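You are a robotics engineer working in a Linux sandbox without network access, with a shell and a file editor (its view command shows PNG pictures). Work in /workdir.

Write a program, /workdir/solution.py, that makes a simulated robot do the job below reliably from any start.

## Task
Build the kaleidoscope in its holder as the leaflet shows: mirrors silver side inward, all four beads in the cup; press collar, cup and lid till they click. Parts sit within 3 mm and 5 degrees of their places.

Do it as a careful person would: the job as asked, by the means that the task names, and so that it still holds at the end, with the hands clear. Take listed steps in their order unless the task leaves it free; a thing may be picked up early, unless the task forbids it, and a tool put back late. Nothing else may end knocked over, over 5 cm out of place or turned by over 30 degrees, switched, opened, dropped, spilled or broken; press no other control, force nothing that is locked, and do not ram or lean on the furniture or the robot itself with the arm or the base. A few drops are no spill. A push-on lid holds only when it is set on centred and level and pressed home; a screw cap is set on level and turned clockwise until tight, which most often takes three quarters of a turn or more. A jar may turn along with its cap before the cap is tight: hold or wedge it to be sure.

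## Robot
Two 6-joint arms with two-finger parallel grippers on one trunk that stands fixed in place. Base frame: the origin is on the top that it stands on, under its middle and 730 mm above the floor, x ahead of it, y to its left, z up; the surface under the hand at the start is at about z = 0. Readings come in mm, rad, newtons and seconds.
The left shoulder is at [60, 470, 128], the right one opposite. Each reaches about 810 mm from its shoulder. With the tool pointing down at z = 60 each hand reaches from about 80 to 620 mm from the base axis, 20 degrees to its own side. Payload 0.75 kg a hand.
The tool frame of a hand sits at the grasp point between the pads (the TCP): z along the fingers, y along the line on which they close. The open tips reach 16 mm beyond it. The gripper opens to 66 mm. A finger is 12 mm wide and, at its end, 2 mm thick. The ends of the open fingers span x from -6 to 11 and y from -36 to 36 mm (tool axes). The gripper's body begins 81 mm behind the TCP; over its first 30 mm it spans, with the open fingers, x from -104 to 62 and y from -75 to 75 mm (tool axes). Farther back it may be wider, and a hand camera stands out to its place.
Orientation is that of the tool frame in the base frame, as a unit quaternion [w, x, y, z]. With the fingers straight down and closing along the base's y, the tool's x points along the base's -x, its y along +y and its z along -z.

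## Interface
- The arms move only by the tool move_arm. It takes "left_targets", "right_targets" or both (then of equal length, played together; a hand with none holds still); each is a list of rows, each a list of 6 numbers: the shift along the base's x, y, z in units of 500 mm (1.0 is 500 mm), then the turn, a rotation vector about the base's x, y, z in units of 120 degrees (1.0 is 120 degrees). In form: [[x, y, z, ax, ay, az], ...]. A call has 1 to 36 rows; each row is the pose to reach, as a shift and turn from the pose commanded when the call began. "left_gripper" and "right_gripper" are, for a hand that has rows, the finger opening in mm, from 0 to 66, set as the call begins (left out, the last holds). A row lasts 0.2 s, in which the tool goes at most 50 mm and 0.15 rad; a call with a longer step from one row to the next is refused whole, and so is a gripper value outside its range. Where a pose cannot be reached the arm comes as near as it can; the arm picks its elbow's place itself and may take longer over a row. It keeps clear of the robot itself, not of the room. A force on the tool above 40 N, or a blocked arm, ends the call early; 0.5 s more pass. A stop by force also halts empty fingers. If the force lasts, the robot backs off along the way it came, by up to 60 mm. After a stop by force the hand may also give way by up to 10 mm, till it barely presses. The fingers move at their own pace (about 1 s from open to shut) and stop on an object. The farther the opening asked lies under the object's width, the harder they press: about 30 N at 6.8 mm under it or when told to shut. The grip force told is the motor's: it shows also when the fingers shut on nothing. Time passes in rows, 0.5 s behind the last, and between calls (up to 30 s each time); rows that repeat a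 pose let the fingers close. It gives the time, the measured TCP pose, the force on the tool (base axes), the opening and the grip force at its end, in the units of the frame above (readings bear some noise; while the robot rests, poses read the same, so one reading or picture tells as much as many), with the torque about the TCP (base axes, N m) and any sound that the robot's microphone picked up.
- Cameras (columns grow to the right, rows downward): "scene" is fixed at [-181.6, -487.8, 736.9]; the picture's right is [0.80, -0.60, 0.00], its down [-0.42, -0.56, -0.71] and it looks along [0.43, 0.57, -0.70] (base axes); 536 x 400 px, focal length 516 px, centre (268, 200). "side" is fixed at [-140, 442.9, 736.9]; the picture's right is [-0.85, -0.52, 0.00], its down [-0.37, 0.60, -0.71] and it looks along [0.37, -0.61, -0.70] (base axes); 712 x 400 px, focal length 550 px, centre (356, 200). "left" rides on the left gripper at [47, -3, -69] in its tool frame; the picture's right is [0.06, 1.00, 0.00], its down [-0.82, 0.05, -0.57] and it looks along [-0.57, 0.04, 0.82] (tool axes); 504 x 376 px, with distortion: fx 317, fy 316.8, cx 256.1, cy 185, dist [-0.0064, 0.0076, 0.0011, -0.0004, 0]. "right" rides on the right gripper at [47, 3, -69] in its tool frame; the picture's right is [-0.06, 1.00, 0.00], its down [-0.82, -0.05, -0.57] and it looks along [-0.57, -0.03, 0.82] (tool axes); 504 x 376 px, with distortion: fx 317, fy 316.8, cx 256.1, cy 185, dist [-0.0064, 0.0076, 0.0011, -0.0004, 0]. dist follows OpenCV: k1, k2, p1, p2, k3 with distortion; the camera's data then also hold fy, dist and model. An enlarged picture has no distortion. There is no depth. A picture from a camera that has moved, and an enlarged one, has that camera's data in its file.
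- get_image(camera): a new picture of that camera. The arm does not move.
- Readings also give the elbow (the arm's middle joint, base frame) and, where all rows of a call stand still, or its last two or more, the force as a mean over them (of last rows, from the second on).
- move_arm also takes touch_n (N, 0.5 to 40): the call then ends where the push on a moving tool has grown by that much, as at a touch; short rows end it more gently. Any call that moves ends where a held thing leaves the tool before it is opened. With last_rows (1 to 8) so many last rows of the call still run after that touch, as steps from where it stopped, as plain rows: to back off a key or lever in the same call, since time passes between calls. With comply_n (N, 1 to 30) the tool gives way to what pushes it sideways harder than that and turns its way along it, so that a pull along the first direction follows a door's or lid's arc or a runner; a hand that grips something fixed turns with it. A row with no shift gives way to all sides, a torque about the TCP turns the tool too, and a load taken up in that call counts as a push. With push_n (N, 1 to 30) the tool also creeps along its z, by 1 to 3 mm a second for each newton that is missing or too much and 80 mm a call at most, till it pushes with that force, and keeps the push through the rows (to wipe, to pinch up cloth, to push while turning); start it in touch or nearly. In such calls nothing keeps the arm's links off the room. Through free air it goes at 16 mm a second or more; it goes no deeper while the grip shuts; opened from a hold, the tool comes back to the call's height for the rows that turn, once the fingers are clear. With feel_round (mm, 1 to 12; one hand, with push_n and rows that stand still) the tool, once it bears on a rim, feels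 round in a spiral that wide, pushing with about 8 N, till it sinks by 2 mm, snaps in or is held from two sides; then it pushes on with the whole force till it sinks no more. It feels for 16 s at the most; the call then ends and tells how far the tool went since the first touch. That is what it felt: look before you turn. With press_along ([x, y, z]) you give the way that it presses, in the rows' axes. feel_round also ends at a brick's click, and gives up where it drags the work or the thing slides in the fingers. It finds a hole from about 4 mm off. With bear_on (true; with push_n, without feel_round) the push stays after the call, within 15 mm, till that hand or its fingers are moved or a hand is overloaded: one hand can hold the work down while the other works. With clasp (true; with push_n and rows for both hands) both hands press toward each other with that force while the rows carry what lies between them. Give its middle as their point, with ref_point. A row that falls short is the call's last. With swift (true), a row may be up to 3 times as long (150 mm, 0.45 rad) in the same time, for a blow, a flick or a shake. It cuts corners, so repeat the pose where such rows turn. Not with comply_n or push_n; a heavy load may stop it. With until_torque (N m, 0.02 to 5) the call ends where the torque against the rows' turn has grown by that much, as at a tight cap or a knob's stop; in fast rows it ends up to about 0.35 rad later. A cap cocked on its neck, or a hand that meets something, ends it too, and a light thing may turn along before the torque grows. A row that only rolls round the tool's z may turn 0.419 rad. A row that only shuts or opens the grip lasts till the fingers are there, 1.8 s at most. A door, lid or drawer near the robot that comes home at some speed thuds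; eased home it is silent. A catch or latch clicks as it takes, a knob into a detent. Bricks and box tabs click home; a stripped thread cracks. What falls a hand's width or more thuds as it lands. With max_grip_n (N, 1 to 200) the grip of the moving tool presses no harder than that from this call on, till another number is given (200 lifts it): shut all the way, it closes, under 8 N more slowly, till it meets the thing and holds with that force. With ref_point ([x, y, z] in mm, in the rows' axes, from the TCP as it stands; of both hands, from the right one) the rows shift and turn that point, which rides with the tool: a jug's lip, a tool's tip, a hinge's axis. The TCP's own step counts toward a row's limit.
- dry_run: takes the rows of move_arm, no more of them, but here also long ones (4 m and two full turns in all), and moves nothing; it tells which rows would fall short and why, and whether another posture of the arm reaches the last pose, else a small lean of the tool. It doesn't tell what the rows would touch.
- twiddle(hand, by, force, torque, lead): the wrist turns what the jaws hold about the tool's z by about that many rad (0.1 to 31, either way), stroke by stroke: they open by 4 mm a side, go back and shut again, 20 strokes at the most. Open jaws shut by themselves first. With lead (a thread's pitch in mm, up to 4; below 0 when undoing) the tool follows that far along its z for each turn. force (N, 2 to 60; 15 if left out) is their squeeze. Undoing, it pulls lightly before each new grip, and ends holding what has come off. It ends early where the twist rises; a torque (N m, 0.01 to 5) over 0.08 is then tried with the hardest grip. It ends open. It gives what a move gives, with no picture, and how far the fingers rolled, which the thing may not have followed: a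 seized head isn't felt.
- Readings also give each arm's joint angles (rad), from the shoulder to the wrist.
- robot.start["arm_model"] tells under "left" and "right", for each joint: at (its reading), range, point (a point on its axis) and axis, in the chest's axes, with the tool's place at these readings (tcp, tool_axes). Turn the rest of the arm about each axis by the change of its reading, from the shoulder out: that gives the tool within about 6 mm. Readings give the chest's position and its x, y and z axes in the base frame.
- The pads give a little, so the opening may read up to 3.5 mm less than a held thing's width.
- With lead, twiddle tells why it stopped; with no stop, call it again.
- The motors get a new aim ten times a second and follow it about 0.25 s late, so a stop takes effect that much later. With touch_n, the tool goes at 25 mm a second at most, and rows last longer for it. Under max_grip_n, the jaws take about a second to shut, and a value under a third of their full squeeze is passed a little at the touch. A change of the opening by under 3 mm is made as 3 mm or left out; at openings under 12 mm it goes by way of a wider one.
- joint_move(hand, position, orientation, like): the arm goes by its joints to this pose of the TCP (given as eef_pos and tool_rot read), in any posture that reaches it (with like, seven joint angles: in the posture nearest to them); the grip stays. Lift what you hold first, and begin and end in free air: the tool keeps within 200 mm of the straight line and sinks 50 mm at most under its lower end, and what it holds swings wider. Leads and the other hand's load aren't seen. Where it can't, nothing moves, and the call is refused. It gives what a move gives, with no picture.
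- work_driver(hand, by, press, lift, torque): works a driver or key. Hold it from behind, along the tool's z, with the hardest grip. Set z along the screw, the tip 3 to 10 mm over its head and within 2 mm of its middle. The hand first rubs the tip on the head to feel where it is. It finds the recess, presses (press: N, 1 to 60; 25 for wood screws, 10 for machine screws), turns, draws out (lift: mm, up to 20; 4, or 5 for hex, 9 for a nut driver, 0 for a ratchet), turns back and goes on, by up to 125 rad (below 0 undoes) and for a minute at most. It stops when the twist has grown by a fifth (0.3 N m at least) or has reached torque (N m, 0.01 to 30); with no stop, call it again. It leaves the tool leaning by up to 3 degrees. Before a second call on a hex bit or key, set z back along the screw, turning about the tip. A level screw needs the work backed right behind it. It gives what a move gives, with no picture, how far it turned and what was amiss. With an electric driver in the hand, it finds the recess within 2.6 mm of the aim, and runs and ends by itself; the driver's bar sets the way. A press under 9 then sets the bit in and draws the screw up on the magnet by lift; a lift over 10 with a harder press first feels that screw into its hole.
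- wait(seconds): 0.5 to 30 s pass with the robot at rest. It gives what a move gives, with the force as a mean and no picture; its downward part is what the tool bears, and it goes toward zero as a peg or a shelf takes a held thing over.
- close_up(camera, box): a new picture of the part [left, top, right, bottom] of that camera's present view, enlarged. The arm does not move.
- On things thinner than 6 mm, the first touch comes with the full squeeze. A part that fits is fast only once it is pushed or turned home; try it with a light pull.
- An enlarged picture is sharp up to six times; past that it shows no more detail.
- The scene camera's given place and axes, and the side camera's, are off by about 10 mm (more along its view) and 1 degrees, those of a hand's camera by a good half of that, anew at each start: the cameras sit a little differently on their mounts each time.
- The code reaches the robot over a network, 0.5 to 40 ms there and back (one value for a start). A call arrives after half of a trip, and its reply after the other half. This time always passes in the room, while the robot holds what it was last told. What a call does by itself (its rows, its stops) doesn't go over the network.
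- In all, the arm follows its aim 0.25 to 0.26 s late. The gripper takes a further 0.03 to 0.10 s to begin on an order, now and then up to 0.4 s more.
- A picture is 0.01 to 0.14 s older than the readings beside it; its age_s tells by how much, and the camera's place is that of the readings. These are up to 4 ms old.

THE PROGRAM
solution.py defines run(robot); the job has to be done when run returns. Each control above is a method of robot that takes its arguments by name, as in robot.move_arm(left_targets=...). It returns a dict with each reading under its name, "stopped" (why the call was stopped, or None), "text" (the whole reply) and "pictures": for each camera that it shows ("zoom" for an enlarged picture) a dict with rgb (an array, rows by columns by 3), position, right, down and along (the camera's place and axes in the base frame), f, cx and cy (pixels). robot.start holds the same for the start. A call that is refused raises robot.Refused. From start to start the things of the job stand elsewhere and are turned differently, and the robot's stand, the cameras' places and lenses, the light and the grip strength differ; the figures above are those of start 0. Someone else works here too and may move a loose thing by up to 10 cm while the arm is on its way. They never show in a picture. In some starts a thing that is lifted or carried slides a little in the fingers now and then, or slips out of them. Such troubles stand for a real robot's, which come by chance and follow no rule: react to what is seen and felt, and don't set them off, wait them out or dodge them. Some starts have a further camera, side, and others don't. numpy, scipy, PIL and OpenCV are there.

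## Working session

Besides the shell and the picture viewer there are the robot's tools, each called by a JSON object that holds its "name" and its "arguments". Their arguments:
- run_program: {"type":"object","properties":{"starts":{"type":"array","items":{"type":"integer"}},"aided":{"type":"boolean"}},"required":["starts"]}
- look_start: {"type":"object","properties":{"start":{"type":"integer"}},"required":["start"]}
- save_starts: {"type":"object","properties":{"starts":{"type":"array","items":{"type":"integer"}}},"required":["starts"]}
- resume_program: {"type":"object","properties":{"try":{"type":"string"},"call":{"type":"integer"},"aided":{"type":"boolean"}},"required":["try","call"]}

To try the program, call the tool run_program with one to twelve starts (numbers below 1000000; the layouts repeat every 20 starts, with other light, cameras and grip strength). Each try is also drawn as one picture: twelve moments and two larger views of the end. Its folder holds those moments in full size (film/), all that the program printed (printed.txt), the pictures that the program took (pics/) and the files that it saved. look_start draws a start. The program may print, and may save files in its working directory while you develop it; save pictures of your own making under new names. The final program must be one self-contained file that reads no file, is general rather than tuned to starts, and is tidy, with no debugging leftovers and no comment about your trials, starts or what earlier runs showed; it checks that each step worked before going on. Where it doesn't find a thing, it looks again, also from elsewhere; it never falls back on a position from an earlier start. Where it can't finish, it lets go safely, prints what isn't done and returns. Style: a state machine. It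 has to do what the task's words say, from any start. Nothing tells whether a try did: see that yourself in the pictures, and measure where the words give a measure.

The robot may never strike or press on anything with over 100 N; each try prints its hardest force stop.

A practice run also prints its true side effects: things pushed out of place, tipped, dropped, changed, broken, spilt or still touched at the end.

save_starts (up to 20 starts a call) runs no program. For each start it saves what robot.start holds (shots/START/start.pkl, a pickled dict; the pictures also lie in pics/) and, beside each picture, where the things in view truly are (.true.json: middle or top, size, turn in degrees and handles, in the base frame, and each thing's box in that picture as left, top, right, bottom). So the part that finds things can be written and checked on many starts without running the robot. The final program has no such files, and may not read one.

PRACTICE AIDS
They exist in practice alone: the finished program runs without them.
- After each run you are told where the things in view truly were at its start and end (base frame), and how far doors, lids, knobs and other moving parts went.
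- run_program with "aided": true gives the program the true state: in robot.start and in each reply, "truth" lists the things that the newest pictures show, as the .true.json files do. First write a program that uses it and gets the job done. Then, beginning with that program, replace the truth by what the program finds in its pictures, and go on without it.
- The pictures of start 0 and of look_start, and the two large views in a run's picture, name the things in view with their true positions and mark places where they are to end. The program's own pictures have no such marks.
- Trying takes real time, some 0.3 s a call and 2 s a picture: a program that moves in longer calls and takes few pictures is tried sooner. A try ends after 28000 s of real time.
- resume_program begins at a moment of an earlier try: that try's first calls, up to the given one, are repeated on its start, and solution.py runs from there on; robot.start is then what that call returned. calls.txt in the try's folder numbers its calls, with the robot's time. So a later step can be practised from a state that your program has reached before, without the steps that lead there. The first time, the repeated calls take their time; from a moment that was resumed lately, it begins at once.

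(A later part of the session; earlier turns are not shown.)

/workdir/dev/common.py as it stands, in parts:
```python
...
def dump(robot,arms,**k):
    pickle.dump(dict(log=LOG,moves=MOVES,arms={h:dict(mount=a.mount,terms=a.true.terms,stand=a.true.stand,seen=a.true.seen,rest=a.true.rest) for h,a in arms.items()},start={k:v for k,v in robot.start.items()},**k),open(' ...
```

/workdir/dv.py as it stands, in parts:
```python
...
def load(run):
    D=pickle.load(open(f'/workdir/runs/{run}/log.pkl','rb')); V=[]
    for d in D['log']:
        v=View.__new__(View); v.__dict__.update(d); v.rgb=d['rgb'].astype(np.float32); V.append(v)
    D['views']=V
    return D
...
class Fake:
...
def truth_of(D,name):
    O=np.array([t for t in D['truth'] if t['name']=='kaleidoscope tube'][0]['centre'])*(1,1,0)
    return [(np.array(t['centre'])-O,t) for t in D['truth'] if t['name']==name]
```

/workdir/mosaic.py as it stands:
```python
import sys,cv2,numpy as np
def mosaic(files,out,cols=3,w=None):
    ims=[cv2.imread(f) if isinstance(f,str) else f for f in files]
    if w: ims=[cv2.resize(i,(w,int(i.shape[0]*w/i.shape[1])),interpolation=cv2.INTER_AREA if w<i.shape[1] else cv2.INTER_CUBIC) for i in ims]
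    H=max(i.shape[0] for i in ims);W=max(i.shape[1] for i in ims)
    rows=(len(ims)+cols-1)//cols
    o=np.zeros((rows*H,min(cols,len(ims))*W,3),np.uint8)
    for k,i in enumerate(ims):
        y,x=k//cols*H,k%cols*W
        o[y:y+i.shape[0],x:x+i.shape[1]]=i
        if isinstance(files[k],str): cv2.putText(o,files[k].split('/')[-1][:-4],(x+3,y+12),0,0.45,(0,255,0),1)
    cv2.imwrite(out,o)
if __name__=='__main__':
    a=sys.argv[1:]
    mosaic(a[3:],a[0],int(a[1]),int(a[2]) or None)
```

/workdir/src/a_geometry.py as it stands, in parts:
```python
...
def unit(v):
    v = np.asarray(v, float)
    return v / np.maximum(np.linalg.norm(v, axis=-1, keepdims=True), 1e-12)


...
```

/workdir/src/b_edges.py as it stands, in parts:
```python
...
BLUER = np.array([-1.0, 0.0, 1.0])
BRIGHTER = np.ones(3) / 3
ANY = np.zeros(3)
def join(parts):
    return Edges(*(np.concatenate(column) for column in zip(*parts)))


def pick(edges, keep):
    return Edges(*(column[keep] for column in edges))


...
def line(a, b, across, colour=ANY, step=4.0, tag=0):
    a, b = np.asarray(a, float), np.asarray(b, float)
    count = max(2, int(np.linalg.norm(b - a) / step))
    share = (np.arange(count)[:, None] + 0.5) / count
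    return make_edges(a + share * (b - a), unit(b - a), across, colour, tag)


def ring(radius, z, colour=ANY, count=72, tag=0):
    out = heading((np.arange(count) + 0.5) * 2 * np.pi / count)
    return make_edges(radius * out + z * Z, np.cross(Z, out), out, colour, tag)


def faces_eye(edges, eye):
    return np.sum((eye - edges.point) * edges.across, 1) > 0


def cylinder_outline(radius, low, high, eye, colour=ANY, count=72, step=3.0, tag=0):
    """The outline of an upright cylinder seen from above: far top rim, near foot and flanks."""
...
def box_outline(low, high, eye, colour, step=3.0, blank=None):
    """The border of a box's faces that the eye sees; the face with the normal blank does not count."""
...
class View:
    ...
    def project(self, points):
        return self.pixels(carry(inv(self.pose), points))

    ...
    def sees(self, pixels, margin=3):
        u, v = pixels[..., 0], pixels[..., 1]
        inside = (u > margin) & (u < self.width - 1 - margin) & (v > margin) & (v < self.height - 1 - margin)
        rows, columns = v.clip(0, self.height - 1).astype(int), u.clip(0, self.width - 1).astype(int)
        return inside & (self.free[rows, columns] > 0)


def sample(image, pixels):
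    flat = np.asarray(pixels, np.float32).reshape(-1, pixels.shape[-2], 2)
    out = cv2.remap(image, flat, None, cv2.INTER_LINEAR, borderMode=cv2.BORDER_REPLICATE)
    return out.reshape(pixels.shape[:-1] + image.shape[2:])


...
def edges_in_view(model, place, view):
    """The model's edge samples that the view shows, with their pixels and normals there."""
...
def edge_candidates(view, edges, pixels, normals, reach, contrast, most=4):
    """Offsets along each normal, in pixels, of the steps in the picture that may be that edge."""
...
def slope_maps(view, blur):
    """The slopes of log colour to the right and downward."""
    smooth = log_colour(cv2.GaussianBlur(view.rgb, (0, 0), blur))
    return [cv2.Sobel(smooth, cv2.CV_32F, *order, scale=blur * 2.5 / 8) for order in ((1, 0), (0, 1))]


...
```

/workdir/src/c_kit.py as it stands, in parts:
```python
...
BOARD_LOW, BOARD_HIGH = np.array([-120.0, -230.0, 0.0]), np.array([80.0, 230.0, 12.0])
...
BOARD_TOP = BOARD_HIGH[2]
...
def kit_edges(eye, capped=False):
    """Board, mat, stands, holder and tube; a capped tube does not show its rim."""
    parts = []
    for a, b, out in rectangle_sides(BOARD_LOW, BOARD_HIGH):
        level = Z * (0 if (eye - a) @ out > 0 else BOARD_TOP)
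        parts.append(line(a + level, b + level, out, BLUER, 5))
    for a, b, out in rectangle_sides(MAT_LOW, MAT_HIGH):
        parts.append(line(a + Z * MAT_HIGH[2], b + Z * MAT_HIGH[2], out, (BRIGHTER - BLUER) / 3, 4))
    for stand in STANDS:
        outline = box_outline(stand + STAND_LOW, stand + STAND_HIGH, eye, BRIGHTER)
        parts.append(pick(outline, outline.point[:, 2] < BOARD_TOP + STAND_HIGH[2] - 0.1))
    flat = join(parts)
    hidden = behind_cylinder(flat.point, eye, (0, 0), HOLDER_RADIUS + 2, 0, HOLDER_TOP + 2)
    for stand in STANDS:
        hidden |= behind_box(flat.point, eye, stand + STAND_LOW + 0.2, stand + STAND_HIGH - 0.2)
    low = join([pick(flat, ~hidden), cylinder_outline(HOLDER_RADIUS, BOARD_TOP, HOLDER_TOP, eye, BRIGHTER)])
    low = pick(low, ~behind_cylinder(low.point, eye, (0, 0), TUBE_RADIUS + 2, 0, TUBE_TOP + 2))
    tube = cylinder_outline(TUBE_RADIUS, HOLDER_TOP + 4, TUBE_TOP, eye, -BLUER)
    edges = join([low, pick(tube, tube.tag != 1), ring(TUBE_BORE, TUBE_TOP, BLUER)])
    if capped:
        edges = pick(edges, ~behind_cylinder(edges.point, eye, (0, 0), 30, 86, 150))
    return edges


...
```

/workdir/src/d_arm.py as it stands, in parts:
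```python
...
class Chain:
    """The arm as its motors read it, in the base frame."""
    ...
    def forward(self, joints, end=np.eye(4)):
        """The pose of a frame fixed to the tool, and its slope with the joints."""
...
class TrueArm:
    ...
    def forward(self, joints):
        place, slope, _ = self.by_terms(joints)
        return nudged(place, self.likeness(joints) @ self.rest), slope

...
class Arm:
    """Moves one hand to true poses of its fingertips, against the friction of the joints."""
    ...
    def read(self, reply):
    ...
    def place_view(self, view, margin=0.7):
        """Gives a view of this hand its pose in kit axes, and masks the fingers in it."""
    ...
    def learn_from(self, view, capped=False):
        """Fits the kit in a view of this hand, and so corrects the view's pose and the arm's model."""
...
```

View /workdir/pics/m.png

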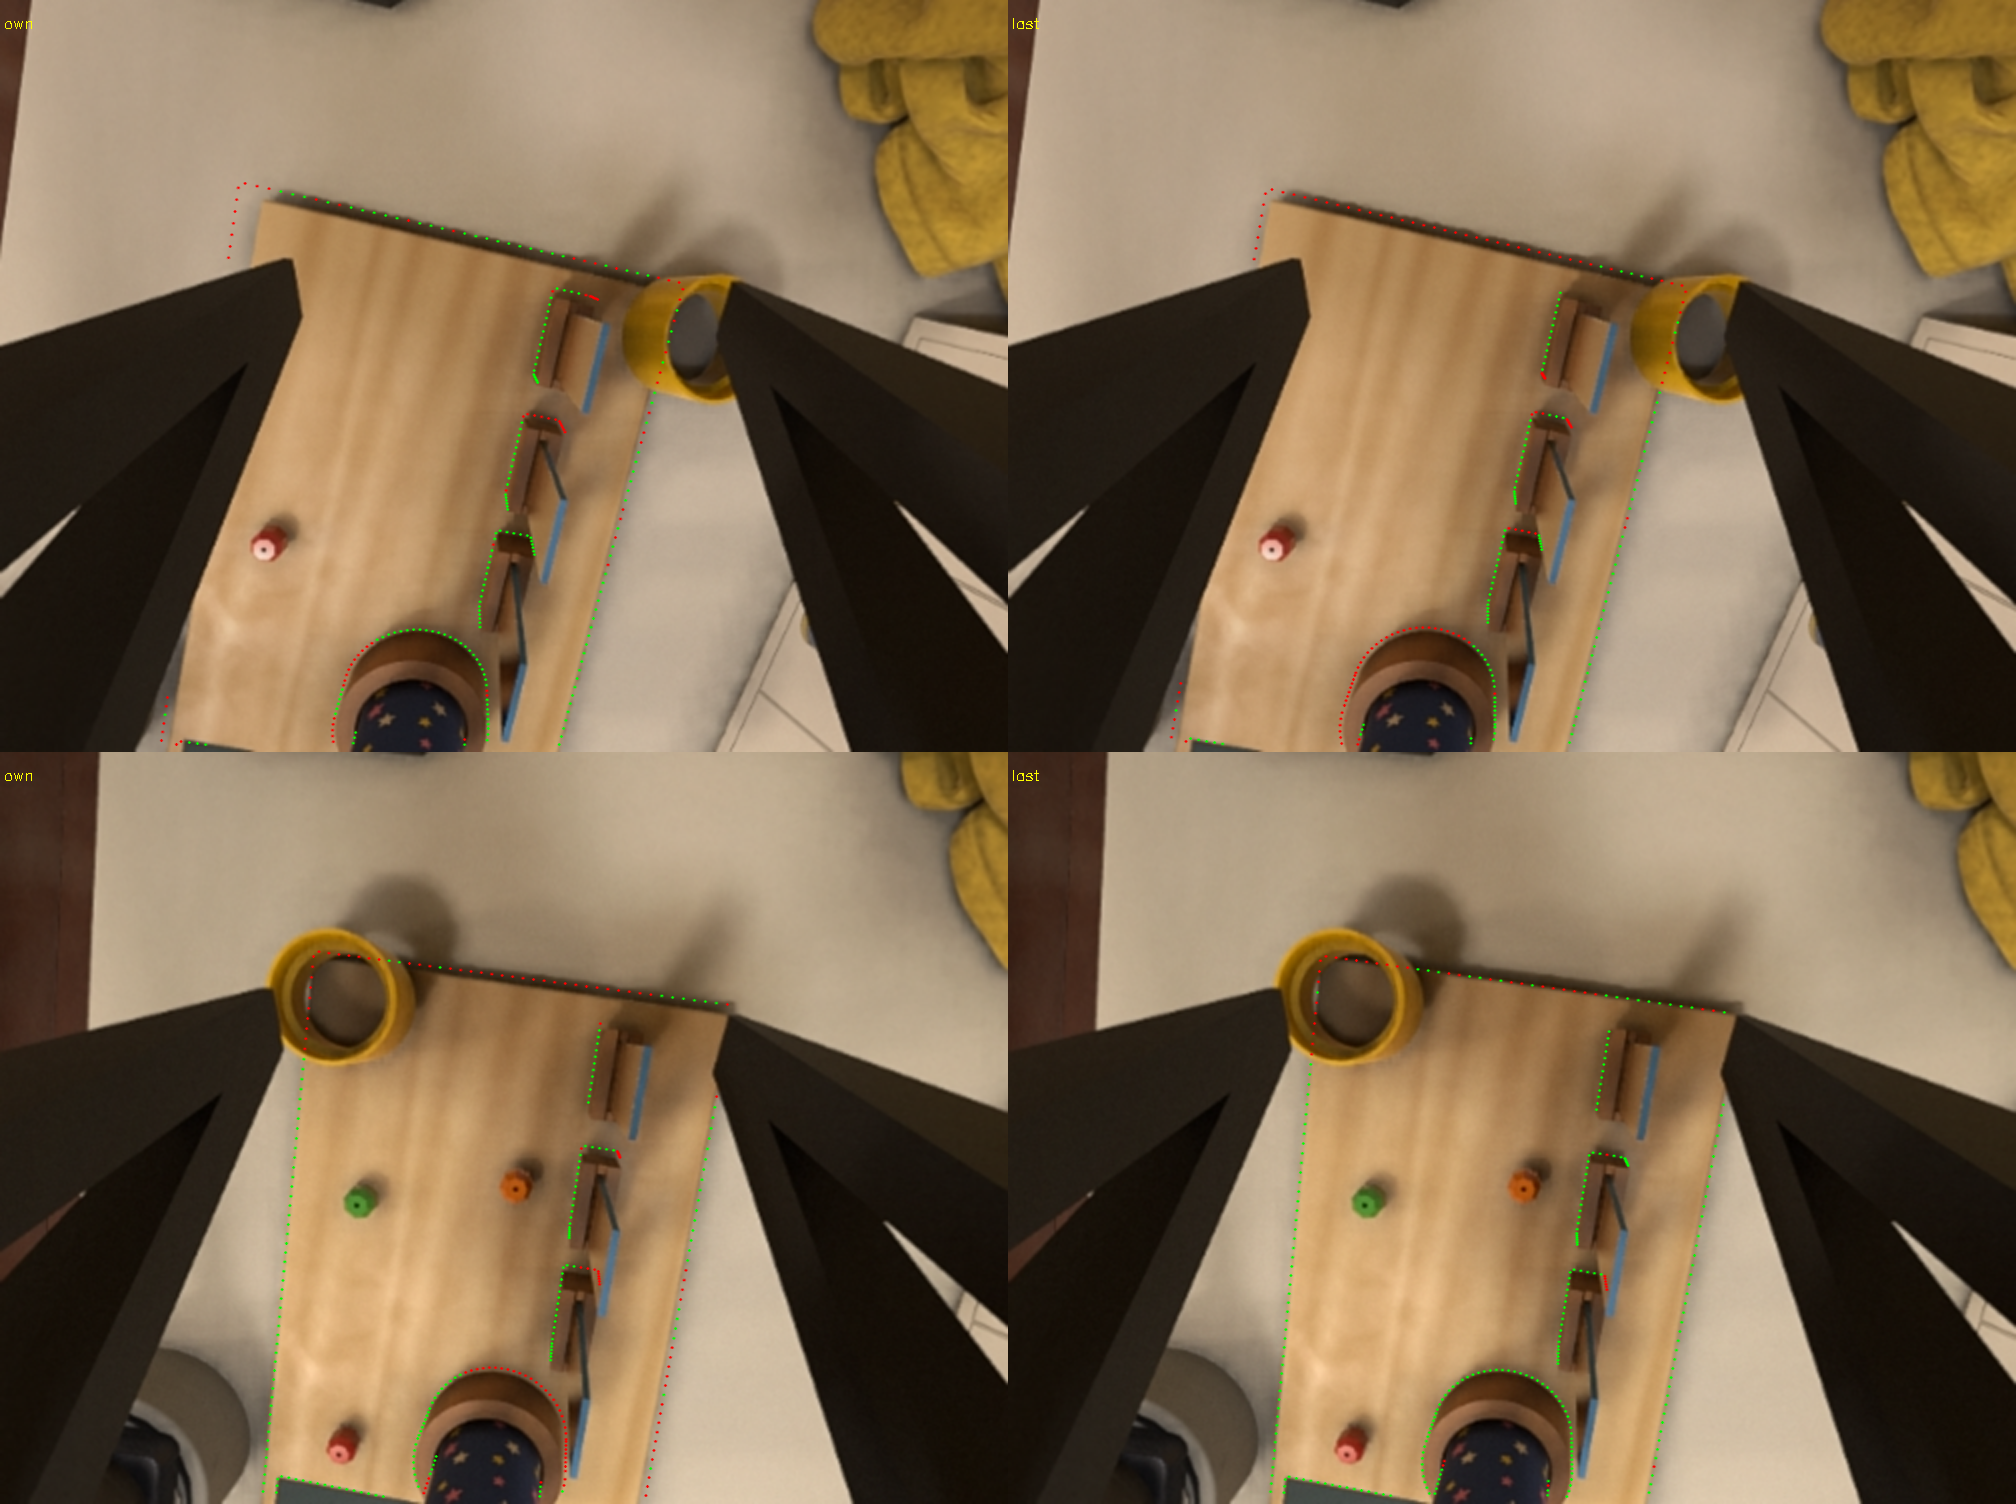

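```bash
cd /workdir; cat > dev/loo.py <<'E'
from dv import *
import dv
RUNS=[f'008_start{s}' for s in range(100,110)]+[f'009_start{s}' for s in range(110,120)]
res=[]
for run in RUNS:
    D=load(run); row=[]
    for h in('left','right'):
        a=Arm(Fake(D['start']),h); d=D['arms'][h]; a.mount=d['mount']; a.true.stand=d['stand']
        vs=[v for v in D['views'] if v.hand==h]
        for v in vs:
            a.place_view(v); b=v.pose; f=a.learn_from(v)
            row.append((f.found,f.share) if f else (0,0))
        # residual share with the final model
        for k,v in enumerate(vs):
            a.place_view(v); e,px,n=edges_in_view(kit_edges,np.eye(4),v); off,st=edge_candidates(v,e,px,n,3,6.)
            miss=np.where(st>0,np.abs(off),9).min(1); row[k-5]+=(np.mean(miss<1.2),np.sqrt(np.mean(miss[miss<1.2]**2)))
    res.append(row)
res=np.array(res)
print('found',res[...,0].mean(0)); print('share',res[...,1].mean(0),res[...,1].min(0)); print('final',res[...,2].mean(0),res[...,2].min(0)); print('rms',res[...,3].mean(0),res[...,3].max(0))
print('drop',(res[...,1]-res[...,2]).max(0))
E
time python3 - < dev/loo.py
python3 - <<'E'
import re
s=open('/workdir/src/c_kit.py').read()
s=s.replace('''        level = Z * (0 if (eye - a) @ out > 0 else BOARD_TOP)
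        parts.append(line(a + level, b + level, out, BLUER, 5))
''','''        near = (eye - a) @ out > 0
        parts.append(line(a + BOARD_TOP * Z, b + BOARD_TOP * Z, out, -BRIGHTER if near else BLUER - 0.3 * Z, 5))
        if near:
            parts.append(line(a, b, out, BLUER, 8))
''')
open('/workdir/src/c_kit.py','w').write(s)
E
python3 - < dev/loo.py
```

```text
found [514.4  382.8  242.15 367.75 341.15 490.55 440.65 334.9  469.35 410.55]
share [0.88 0.79 0.87 0.85 0.89 0.87 0.82 0.92 0.89 0.91] [0.77 0.73 0.62 0.8  0.83 0.82 0.76 0.86 0.82 0.87]
final [0.88 0.79 0.86 0.85 0.89 0.87 0.82 0.92 0.89 0.91] [0.77 0.73 0.53 0.8  0.82 0.82 0.77 0.86 0.83 0.87]
rms [0.42 0.41 0.43 0.43 0.33 0.34 0.32 0.39 0.37 0.31] [0.51 0.46 0.71 0.51 0.38 0.39 0.39 0.44 0.45 0.37]
drop [0.02 0.01 0.12 0.01 0.01 0.01 0.02 0.01 0.01 0.  ]
found [516.55 423.7  259.85 388.65 341.45 490.6  467.35 335.9  483.5  410.9 ]
share [0.89 0.82 0.92 0.85 0.88 0.87 0.83 0.92 0.87 0.91] [0.77 0.77 0.84 0.79 0.82 0.82 0.78 0.86 0.81 0.87]
final [0.88 0.82 0.92 0.85 0.88 0.87 0.83 0.92 0.87 0.91] [0.77 0.77 0.86 0.79 0.83 0.82 0.77 0.86 0.82 0.87]
rms [0.41 0.4  0.41 0.41 0.33 0.34 0.3  0.39 0.33 0.31] [0.49 0.44 0.51 0.46 0.38 0.39 0.36 0.44 0.39 0.36]
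drop [0.02 0.01 0.02 0.01 0.01 0.02 0.02 0.01 0.01 0.  ]
real	0m31.131s
user	0m31.661s
sys	0m0.843s
```

```bash
cd /workdir; cat > dev/an_lag.py <<'E'
from dv import *
RUNS=[f'008_start{s}' for s in range(100,110)]+[f'009_start{s}' for s in range(110,120)]
rows=[]
for r,run in enumerate(RUNS):
    D=pickle.load(open(f'/workdir/runs/{run}/log.pkl','rb'))
    for hi,h in enumerate(('left','right')):
        ch=Chain(D['start'],h)
        for m in [m for m in D['moves'] if m['hand']==h][1:]:
            if m['stop'] or any(p is None for p in m['path']): continue
            P=np.array(m['path']); c=P[-1]; run_=c-P[max(0,len(P)-4)]
            pl,J=ch.forward(m['q'])
            rows.append((r,hi,m['q']-c,run_,J[2]/300,m['q'],m['F']))
R=np.array([x[0] for x in rows]);H=np.array([x[1] for x in rows]);E,S,L,Q,F=[np.array([x[k] for x in rows]) for k in(2,3,4,5,6)]
print(len(E))
for j in range(6):
    ok=np.abs(S[:,j])>0.03
    A=np.c_[np.ones(len(E)),np.sign(S[:,j]),L[:,j]][ok]; y=E[ok,j]*1e3
    c=np.linalg.lstsq(A,y,rcond=None)[0]; res=y-A@c
    # per arm/start terms
    g=(R*2+H)[ok]; per=[];rr=[]
    for k in np.unique(g):
        s=g==k; B=A[s][:,:2]; cc=np.linalg.solve(B.T@B+0.3*np.eye(2),B.T@res[s]); per.append(cc); rr+=list(res[s]-B@cc)
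    print(j,ok.sum(),'const,sign,lever',c,'sd',res.std().round(2),'per-start sd',np.std(per,0),'left',np.std(rr).round(2), 'pos frac',(S[ok,j]>0).mean().round(2))
import matplotlib; matplotlib.use('Agg'); import matplotlib.pyplot as plt
f,ax=plt.subplots(2,3,figsize=(15,8))
for j in range(6): ax.flat[j].scatter(S[:,j],E[:,j]*1e3,c=H,s=8); ax.flat[j].grid()
plt.savefig('pics/m.png')
E
python3 - < dev/an_lag.py
```

```text
240
0 200 const,sign,lever [-0.17 -1.57  0.  ] sd 2.74 per-start sd [1.23 1.53] left 1.92 pos frac 0.6
1 85 const,sign,lever [ 0.62 -5.31 -6.45] sd 2.86 per-start sd [1.1 1.1] left 1.88 pos frac 0.99
2 98 const,sign,lever [11.54 -7.47  3.11] sd 4.19 per-start sd [2.12 2.62] left 2.06 pos frac 0.41
3 229 const,sign,lever [-0.57 -2.64 -7.06] sd 2.08 per-start sd [0.78 1.05] left 1.62 pos frac 0.35
4 230 const,sign,lever [  0.63  -3.24 -10.85] sd 3.36 per-start sd [1.33 1.32] left 2.72 pos frac 0.48
5 240 const,sign,lever [   -0.25    -3.83 -1367.71] sd 3.43 per-start sd [1.1  1.27] left 2.94 pos frac 0.5Traceback (most recent call last):
  File "<stdin>", line 24, in <module>
ModuleNotFoundError: No module named 'matplotlib'
```

```bash
cd /workdir; cat >> dv.py <<'E'
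def plot(panels,out='pics/m.png',cols=3,size=(480,320)):
    ims=[]
    for title,x,y,*c in panels:
        x,y=np.array(x,float),np.array(y,float); W,H=size; im=np.full((H,W,3),255,np.uint8); c=c[0] if c else np.zeros(len(x),int)
        x0,x1,y0,y1=x.min(),x.max()+1e-9,y.min(),y.max()+1e-9
        U=lambda a:int(40+(a-x0)/(x1-x0)*(W-50)); V=lambda b:int(H-20-(b-y0)/(y1-y0)*(H-40))
        for lo,hi,ax in((x0,x1,0),(y0,y1,1)):
            st=10**np.floor(np.log10((hi-lo)/2)); st*=1 if (hi-lo)/st<9 else 2
            for g in np.arange(np.ceil(lo/st)*st,hi,st):
                col=(120,)*3 if abs(g)<1e-9 else (220,)*3
                if ax: cv2.line(im,(40,V(g)),(W,V(g)),col); cv2.putText(im,f'{g:.3g}',(0,V(g)+4),0,.38,(0,0,0))
                else: cv2.line(im,(U(g),0),(U(g),H-20),col); cv2.putText(im,f'{g:.3g}',(U(g)-8,H-6),0,.38,(0,0,0))
        pal=[(200,0,0),(0,0,220),(0,150,0),(0,140,220),(160,0,160),(120,120,0)]
        for a,b,k in zip(x,y,c): cv2.circle(im,(U(a),V(b)),2,pal[int(k)%6],-1)
        cv2.putText(im,title,(45,14),0,.5,(0,0,0)); ims.append(im)
    mosaic(ims,out,cols)
RUNS=[f'008_start{s}' for s in range(100,110)]+[f'009_start{s}' for s in range(110,120)]
E
sed -i '/^import matplotlib/,$d' dev/an_lag.py; cat >> dev/an_lag.py <<'E'
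plot([(f'j{j}',S[:,j],E[:,j]*1e3,H) for j in range(6)]+[(f'lever j{j}',L[:,j],E[:,j]*1e3,(S[:,j]>0)+2) for j in (1,2,4)])
E
python3 - < dev/an_lag.py >/dev/null
```

```text
(no output)
```

View /workdir/pics/m.png

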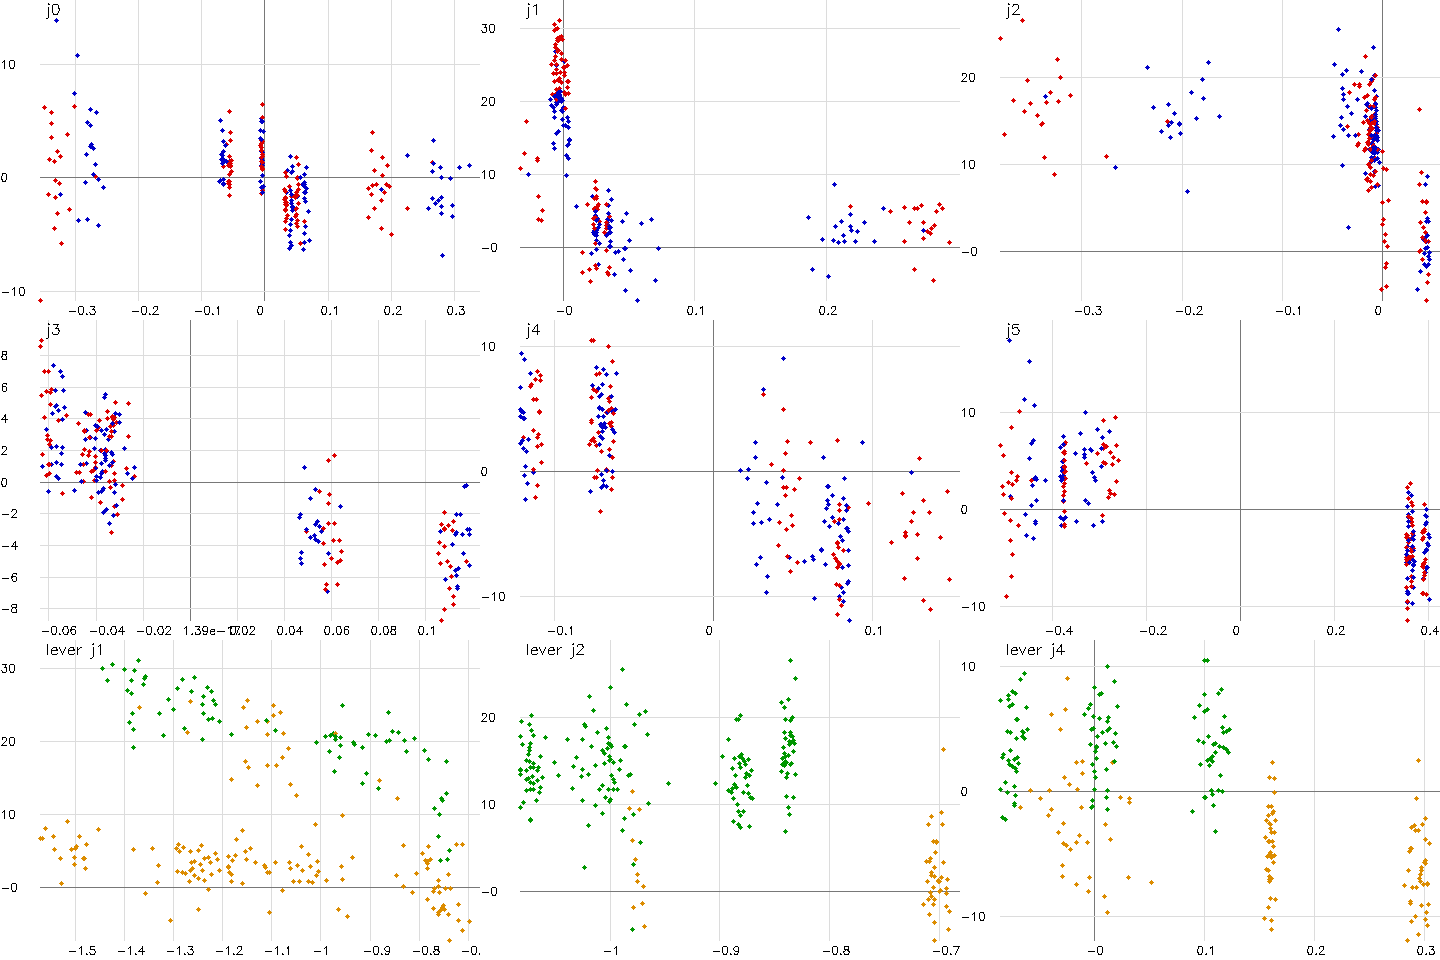

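```bash
cd /workdir; sed -n 1,200p dev/an_parts.py | grep -n -A14 "def collar\|def lid\|def through" | head -60; python3 - <<'E'
from dv import *
ims=[]
for r in('006_start1','006_start2'):
    D=load(r)
    for tag in('tube collar','bead cup','frosted lid','faceted bead'):
        vs=[v for v in D['views'] if v.tag==tag]
        ims+=[v.rgb.astype(np.uint8)[:,:,::-1] for v in vs[:2]]
mosaic(ims,'pics/m.png',4,378)
E
```

```text
9:def through(e,eye,r,z):
10-    t=(z-e.point[:,2])/(eye[2]-e.point[:,2]); p=e.point+t[:,None]*(eye-e.point)
11-    return pick(e,(t<=0)|(np.hypot(p[:,0],p[:,1])<r))
12:def collar(eye,g):
13-    inner=join([ring(g['r1'],g['H'],tag=6),ring(g['r2'],g['z2'],tag=7),ring(g['r2'],g['z3'],tag=8),ring(g['r3'],g['z3'],tag=9),ring(g['r3'],g['z4'],tag=10)])
14-    top=ring(g['R'],g['H'],tag=5)
15-    return join([cylinder_outline(g['R'],0,g['H'],eye,BLUER),pick(top,faces_eye(top,eye)),through(through(inner,eye,26.9,36),eye,21.4,25.9)])
16-def cup(eye,g):
17-    top=ring(g['R'],g['H'],tag=5)
18-    return join([cylinder_outline(g['R'],0,g['H'],eye),pick(top,faces_eye(top,eye)),ring(g['r1'],g['H'],tag=6),ring(g['r2'],g['z2'],tag=7)])
19:def lid(eye,g):
20-    top=ring(g['R'],g['H'],tag=5)
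21-    return join([cylinder_outline(g['R'],0,g['H'],eye),pick(top,faces_eye(top,eye)),ring(g['r1'],g['z1'],tag=6)])
22-ims=[]
23-for name,b,G in(('tube collar',collar,dict(R=28.6,H=36,r1=26.9,r2=25.4,z2=33,z3=26,r3=21.3,z4=11)),('bead cup',cup,dict(R=25,H=30,r1=22.2,r2=22.2,z2=3)),('frosted lid',lid,dict(R=28.7,H=12,r1=25.5,z1=10))):
24-    gs=[]
25-    for D in DS:
26-        c,t=truth_of(D,name)[0]
27-        if t['tilt']>1: continue
28-        vs=[v for v in D['views'] if v.tag==name]
29-        P=fit_pose(lambda e:b(e,G),vs,pose(c*(1,1,0)+12*Z),weights((2,2,.5),.3*DEG),(8,4),2.5).pose; print(name,c,P[:3,3],rotvec(P[:3,:3])/DEG)
30-        gs+=[[[v],P] for v in vs]
31-    bundle(b,G,list(G),gs,iters=(4,3,2,2,2),prior=weights((1,1,.1),.05*DEG),contrast=2.5)
32-    print([g[1][:3,3] for g in gs])
33-    ims+=[draw(g[0][0],[(lambda e:b(e,G),g[1])],1.5) for g in (gs[1],gs[-2])]
```

View /workdir/pics/m.png

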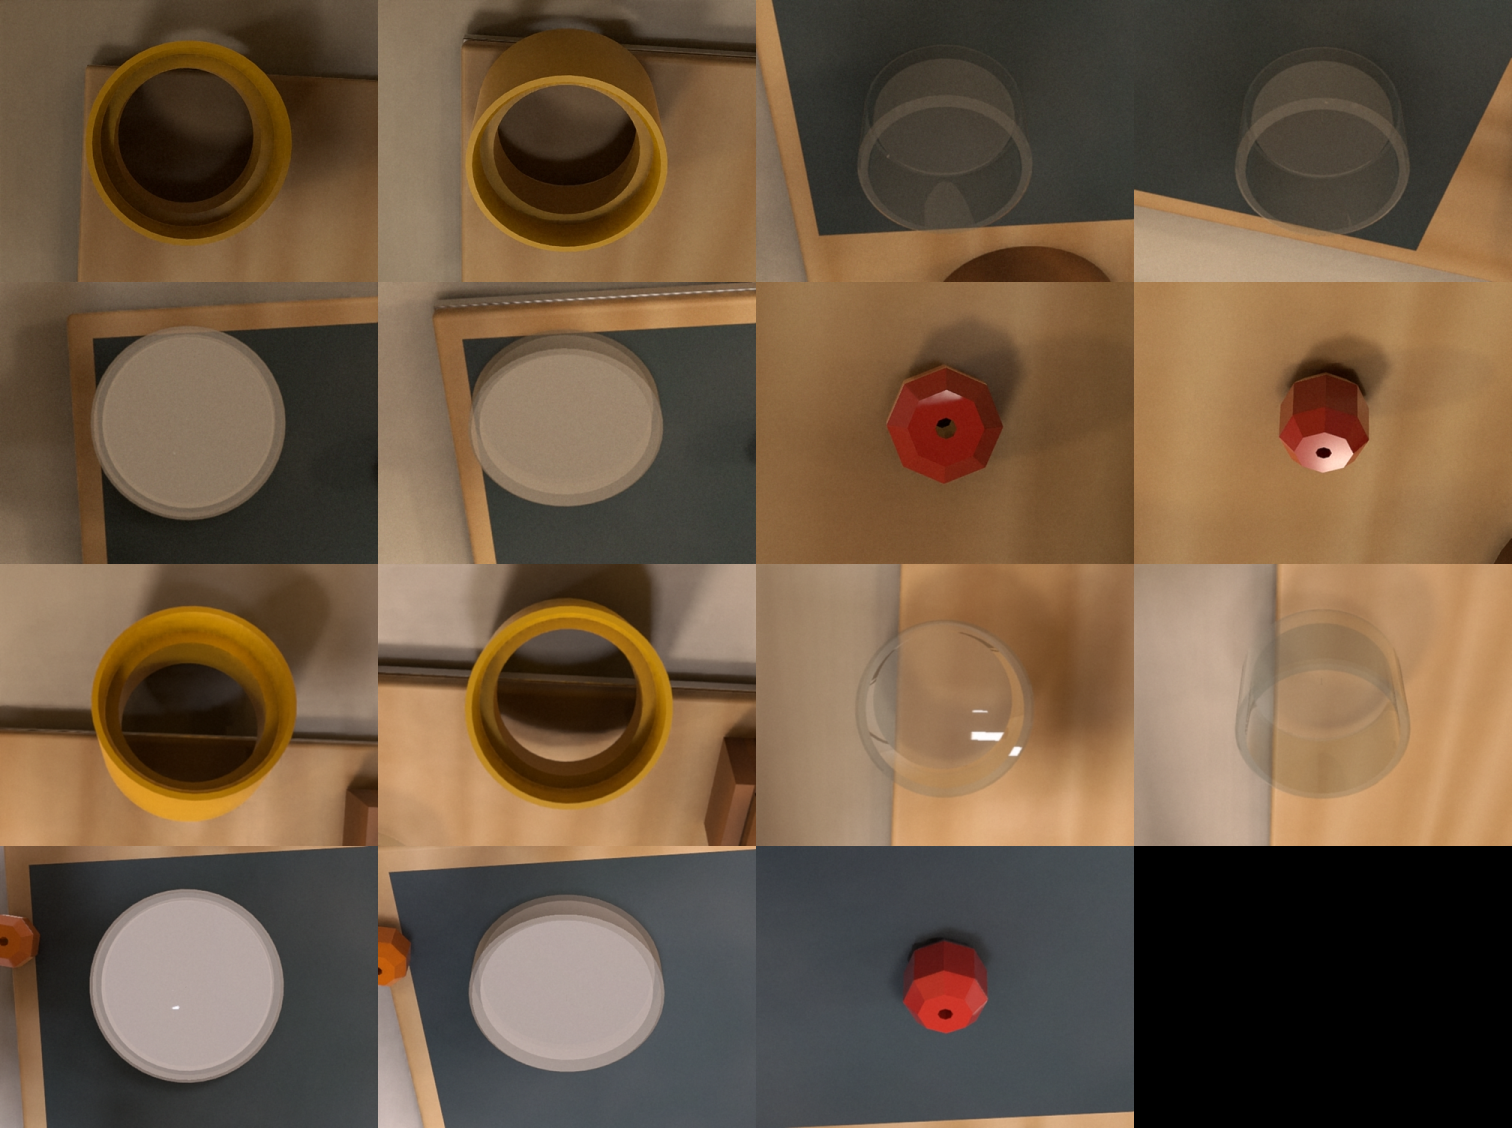

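```bash
cd /workdir; cat > src/e_parts.py <<'E'


# ---------------------------------------------------------------- the parts
# A part's axes: the origin is in the middle of its foot and z is up; a mirror's silver side faces -x.

Kind = namedtuple("Kind", "name radius height edges contrast rings")
MIRROR_LOW, MIRROR_HIGH = np.array([-1.2, -15.1, 0.0]), np.array([1.2, 15.1, 102.0])


def seen_through(edges, eye, radius, z):
    """The samples that a round opening at height z does not hide."""
    share = (z - edges.point[:, 2]) / (eye[2] - edges.point[:, 2])
    passing = edges.point + share[:, None] * (eye - edges.point)
    return pick(edges, (share <= 0) | (np.hypot(passing[:, 0], passing[:, 1]) < radius))


def can_edges(radius, low, high, eye, colour=ANY):
    top = ring(radius, high)
    return join([cylinder_outline(radius, low, high, eye, colour), pick(top, faces_eye(top, eye))])


def collar_edges(eye):
    inner = join([ring(26.8, 36), ring(21.5, 26), ring(21.5, 10)])
    return join([can_edges(28.65, 0, 36, eye, BLUER), seen_through(seen_through(inner, eye, 26.9, 36), eye, 21.4, 25.9)])


def cup_edges(eye):
    return join([can_edges(25.1, 0.8, 29, eye), ring(22.05, 30), ring(22.05, 3.9)])


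def lid_edges(eye):
    return join([can_edges(28.65, 0, 11, eye), ring(25.5, 9)])


def mirror_edges(eye):
    return box_outline(MIRROR_LOW, MIRROR_HIGH, eye, -BLUER, 2, blank=-X)


COLLAR = Kind("collar", 28.65, 36.0, collar_edges, 4.0, [(28.0, 36), (21.5, 26)])
CUP = Kind("cup", 25.1, 30.0, cup_edges, 2.0, [(23.6, 29.5), (22.5, 3)])
LID = Kind("lid", 28.65, 12.0, lid_edges, 2.0, [(28.4, 10)])


def off_board(spots):
    """How far outside the board's rim spots lie (below zero on the board), and which way is out."""
    middle, half = (BOARD_HIGH + BOARD_LOW)[:2] / 2, (BOARD_HIGH - BOARD_LOW)[:2] / 2
    local = spots[..., :2] - middle
    beyond = np.abs(local) - half
    outside = beyond.max(-1, keepdims=True) > 0
    way = unit(np.where(outside, beyond.clip(0), beyond == beyond.max(-1, keepdims=True)) * np.sign(local))
    return np.where(outside[..., 0], np.linalg.norm(beyond.clip(0), axis=-1), beyond.max(-1)), way


def resting(radius, spots):
    """Feet and axes of a round part at these spots: on the board, on the table, or leaning between them."""
    out, way = off_board(spots)
    slant = np.maximum(radius + out, BOARD_TOP + 5)
    for _ in range(3):
        slant = np.maximum(radius + out / np.sqrt(1 - (BOARD_TOP / slant) ** 2), BOARD_TOP + 5)
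    sine = BOARD_TOP / slant
    upright = np.broadcast_to(Z, (len(out), 3))
    cases = [(out < 2, BOARD_TOP + 0 * out, upright), (out > radius - 2, 0 * out, upright),
             ((out > -5) & (slant < 2 * radius), radius * sine, np.c_[way * sine[:, None], np.sqrt(1 - sine ** 2)])]
    return (np.concatenate([np.c_[spots[:, :2], z][fits] for fits, z, _ in cases]),
            np.concatenate([axes[fits] for fits, _, axes in cases]))


def grid(low, high, step):
    return np.stack(np.meshgrid(np.arange(low[0], high[0], step), np.arange(low[1], high[1], step)), -1).reshape(-1, 2)


def edge_grain(view, blur):
    """The way that edges run around each pixel, weak or strong, as the cosine and sine of twice its angle."""
    right, down = slope_maps(view, 0.8)
    scale = 1 / (np.sum(right ** 2 + down ** 2, 2) + 0.04 ** 2)
    grain = np.dstack([np.sum(right ** 2 - down ** 2, 2) * scale, 2 * np.sum(right * down, 2) * scale])
    return cv2.GaussianBlur(grain, (0, 0), blur)


def ring_scores(kind, views, feet, axes, count=18):
    """How well the views show the part's rings at each of these places."""
    first = unit(np.cross(axes, X))
    second = np.cross(axes, first)
    angles = np.arange(count) * 2 * np.pi / count
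    out = (np.cos(angles)[:, None] * first[:, None] + np.sin(angles)[:, None] * second[:, None]).astype(np.float32)
    total, seen = np.zeros(len(feet)), np.zeros(len(feet))
    for view in views:
        near = view.sees(view.project(feet), -25) | view.sees(view.project(feet + 30 * axes), -25)
        if not near.any():
            continue
        grain = edge_grain(view, 1.5)
        for radius, z in kind.rings:
            pixels = view.project((feet + z * axes)[near, None] + radius * out[near])
            u, v = np.moveaxis(unit(np.roll(pixels, 1, 1) - np.roll(pixels, -1, 1)), -1, 0)
            found, shown = sample(grain, pixels), view.sees(pixels)
            total[near] += np.sum((found[..., 0] * (v * v - u * u) - found[..., 1] * 2 * u * v) * shown, 1)
            seen[near] += shown.sum(1)
    return total / (seen + count * len(kind.rings))


def best_apart(spots, scores, apart, count):
    """Indices of the best spots that lie at least that far apart."""
    scores, out = scores.copy(), []
    while len(out) < count and scores.max(initial=0) > 0:
        out.append(scores.argmax())
        scores[np.linalg.norm(spots[:, :2] - spots[out[-1], :2], axis=1) < apart] = 0
    return out
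E
cat > dev/t_find.py <<'E'
from dv import *
def prep(run):
    f=f'/workdir/dev/cache_{run}.pkl'
    D=load(run)
    if os.path.exists(f):
        for v,(p,fr) in zip(D['views'],pickle.load(open(f,'rb'))): v.pose,v.free=p,fr
    else:
        for h in('left','right'):
            a=Arm(Fake(D['start']),h); d=D['arms'][h]; a.mount=d['mount']; a.true.stand=d['stand']
            vs=[v for v in D['views'] if v.hand==h]
            for v in vs: a.place_view(v); a.learn_from(v)
            for v in vs: a.place_view(v)
        pickle.dump([(v.pose,v.free) for v in D['views']],open(f,'wb'))
    return D
E
cat > /tmp/t.py <<'E'
exec(open('dev/t_find.py').read())
for run in RUNS:
    D=prep(run); V=D['views']; t0=time.time(); s=run[-3:]
    for kind,name in((COLLAR,'tube collar'),(CUP,'bead cup'),(LID,'frosted lid')):
        feet,axes=resting(kind.radius,grid((-220,-340),(160,340),3.0))
        sc=ring_scores(kind,V,feet,axes); c,t=truth_of(D,name)[0]
        b=best_apart(feet,sc,25,3); mid=feet+axes*kind.height/2
        s+=f' | {kind.name} tilt{t["tilt"]:3.0f} '+' '.join(f'{sc[k]:.2f}@{np.linalg.norm(mid[k]-c):3.0f}' for k in b)
    print(s,round(time.time()-t0,1))
E
python3 - < /tmp/t.py
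```

```text
100 | collar tilt 17 0.61@  0 0.40@226 0.27@137 | cup tilt  0 0.55@  1 0.41@227 0.29@113 | lid tilt 22 0.50@  2 0.33@113 0.31@323 2.1
101 | collar tilt  0 0.64@  1 0.36@327 0.32@225 | cup tilt  0 0.55@324 0.49@  1 0.34@102 | lid tilt  0 0.71@  1 0.51@425 0.31@213 2.2
102 | collar tilt 25 0.52@  4 0.32@423 0.32@242 | cup tilt  0 0.42@114 0.37@343 0.30@  1 | lid tilt  0 0.78@  1 0.38@417 0.32@444 2.2
103 | collar tilt  0 0.60@  1 0.34@244 0.26@598 | cup tilt  0 0.53@362 0.33@  2 0.33@137 | lid tilt  0 0.61@  1 0.54@460 0.33@487 2.0
104 | collar tilt 17 0.58@  3 0.34@206 0.26@508 | cup tilt 26 0.42@232 0.33@  0 0.30@378 | lid tilt  0 0.63@  1 0.34@402 0.31@227 2.1
105 | collar tilt 19 0.55@  3 0.29@243 0.26@598 | cup tilt 27 0.39@304 0.32@156 0.26@  1 | lid tilt  0 0.58@  2 0.38@456 0.37@432 2.3
106 | collar tilt  0 0.70@  1 0.33@174 0.28@352 | cup tilt 23 0.59@195 0.32@243 0.27@108 | lid tilt  0 0.78@  1 0.58@354 0.32@377 2.2
107 | collar tilt  0 0.70@  2 0.34@213 0.32@101 | cup tilt  0 0.56@207 0.45@  1 0.25@102 | lid tilt 20 0.46@349 0.44@  3 0.33@139 2.1
108 | collar tilt  0 0.67@  2 0.33@330 0.30@228 | cup tilt  0 0.59@327 0.48@  2 0.31@105 | lid tilt  0 0.59@  1 0.58@435 0.29@112 1.9
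109 | collar tilt 19 0.56@  1 0.34@147 0.28@444 | cup tilt 23 0.34@148 0.28@  3 0.26@100 | lid tilt 20 0.43@  2 0.31@222 0.27@150 2.3
110 | collar tilt  0 0.68@  2 0.36@185 0.33@ 92 | cup tilt  0 0.53@  2 0.52@185 0.28@130 | lid tilt  0 0.54@  1 0.47@317 0.29@138 2.4
111 | collar tilt  0 0.70@  2 0.34@170 0.26@532 | cup tilt 23 0.61@198 0.31@  1 0.27@113 | lid tilt 22 0.59@388 0.52@  4 0.31@216 2.2
112 | collar tilt  0 0.66@  1 0.36@315 0.30@210 | cup tilt  0 0.60@314 0.53@  1 0.28@ 92 | lid tilt  0 0.59@388 0.59@  1 0.29@ 95 2.0
113 | collar tilt  0 0.62@  2 0.35@322 0.32@218 | cup tilt  0 0.54@320 0.46@  2 0.34@ 86 | lid tilt  0 0.79@  1 0.54@400 0.30@183 2.3
114 | collar tilt 17 0.56@  2 0.42@312 0.33@387 | cup tilt  0 0.54@  1 0.43@314 0.35@ 80 | lid tilt  0 0.78@  1 0.39@396 0.33@ 81 2.1
115 | collar tilt  0 0.67@  1 0.32@232 0.26@590 | cup tilt  0 0.57@444 0.38@  1 0.26@221 | lid tilt 21 0.54@448 0.49@  2 0.28@204 2.1
116 | collar tilt  0 0.71@  1 0.33@154 0.27@514 | cup tilt 24 0.58@238 0.30@  1 0.26@103 | lid tilt 22 0.55@327 0.49@  2 0.29@191 2.1
117 | collar tilt  0 0.71@  0 0.31@208 0.28@385 | cup tilt 24 0.60@219 0.34@301 0.26@127 | lid tilt  0 0.70@  1 0.59@389 0.33@209 2.0
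118 | collar tilt  0 0.68@  2 0.33@259 0.31@174 | cup tilt  0 0.56@258 0.54@  0 0.34@105 | lid tilt  0 0.62@  0 0.56@360 0.36@111 2.3
119 | collar tilt  0 0.68@  1 0.30@207 0.18@272 | cup tilt 25 0.58@201 0.26@298 0.24@119 | lid tilt  0 0.54@  2 0.53@434 0.29@240 2.2
```

```bash
cd /workdir; cat > /tmp/t.py <<'E'
exec(open('dev/t_find.py').read())
import dv
def mk(eps,b0,blur):
    def edge_grain(view,_):
        right, down = slope_maps(view, b0)
        scale = 1 / (np.sum(right ** 2 + down ** 2, 2) + eps ** 2)
        grain = np.dstack([np.sum(right ** 2 - down ** 2, 2) * scale, 2 * np.sum(right * down, 2) * scale])
        return cv2.GaussianBlur(grain, (0, 0), blur)
    return edge_grain
DS=[prep(r) for r in RUNS]
for D in DS:
    for k in('moves','log','start'): D.pop(k)
for eps,b0,blur,rings in[(.04,.8,1.5,None),(.02,.8,1.5,None),(.01,.8,1.5,None),(.02,.6,1.2,None),(.02,1.1,1.2,None),(.02,.8,1.2,[(24.5, 29.5), (22.5, 3),(25,15)])]:
    dv.edge_grain=mk(eps,b0,blur); out=[]
    kind=CUP if rings is None else CUP._replace(rings=rings)
    feet,axes=resting(kind.radius,grid((-220,-340),(160,340),3.0))
    for D in DS:
        c,t=truth_of(D,'bead cup')[0]
        if t['tilt']<5 and c[1]<-50: continue
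        sc=ring_scores(kind,D['views'],feet,axes); mid=feet+axes*15
        for n in('tube collar','frosted lid'): sc[np.linalg.norm(mid[:,:2]-truth_of(D,n)[0][0][:2],axis=1)<48]=0
        sc[np.linalg.norm(mid[:,:2],axis=1)<56]=0
        d=np.linalg.norm(mid-c,axis=1); k=np.argmax(sc*(d>15))
        out.append(f'{sc[d<4].max():.2f}/{sc[k]:.2f}'+(f'({feet[k][0]:.0f},{feet[k][1]:.0f})' if eps==.04 else ''))
    print(eps,b0,blur,' '.join(out))
E
python3 - < /tmp/t.py
```

```text
0.04 0.8 1.5 0.30/0.25(29,257) 0.33/0.20(-208,-43) 0.26/0.24(32,257) 0.25/0.20(-208,-46) 0.28/0.22(140,-340) 0.31/0.22(140,-340) 0.30/0.20(146,-340) 0.24/0.21(32,197) 0.22/0.19(146,-337)
0.02 0.8 1.5 0.36/0.28 0.39/0.21 0.30/0.26 0.28/0.21 0.33/0.24 0.36/0.23 0.35/0.21 0.29/0.23 0.25/0.20
0.01 0.8 1.5 0.39/0.29 0.42/0.22 0.32/0.28 0.29/0.22 0.36/0.24 0.38/0.24 0.37/0.21 0.31/0.25 0.27/0.20
0.02 0.6 1.2 0.36/0.26 0.39/0.20 0.30/0.25 0.28/0.20 0.33/0.23 0.35/0.24 0.34/0.21 0.28/0.22 0.25/0.20
0.02 1.1 1.2 0.40/0.30 0.43/0.22 0.34/0.29 0.31/0.24 0.38/0.25 0.39/0.26 0.39/0.22 0.32/0.26 0.29/0.21
0.02 0.8 1.2 0.33/0.30 0.34/0.22 0.29/0.26 0.27/0.22 0.31/0.25 0.34/0.25 0.33/0.24 0.26/0.25 0.25/0.21
```

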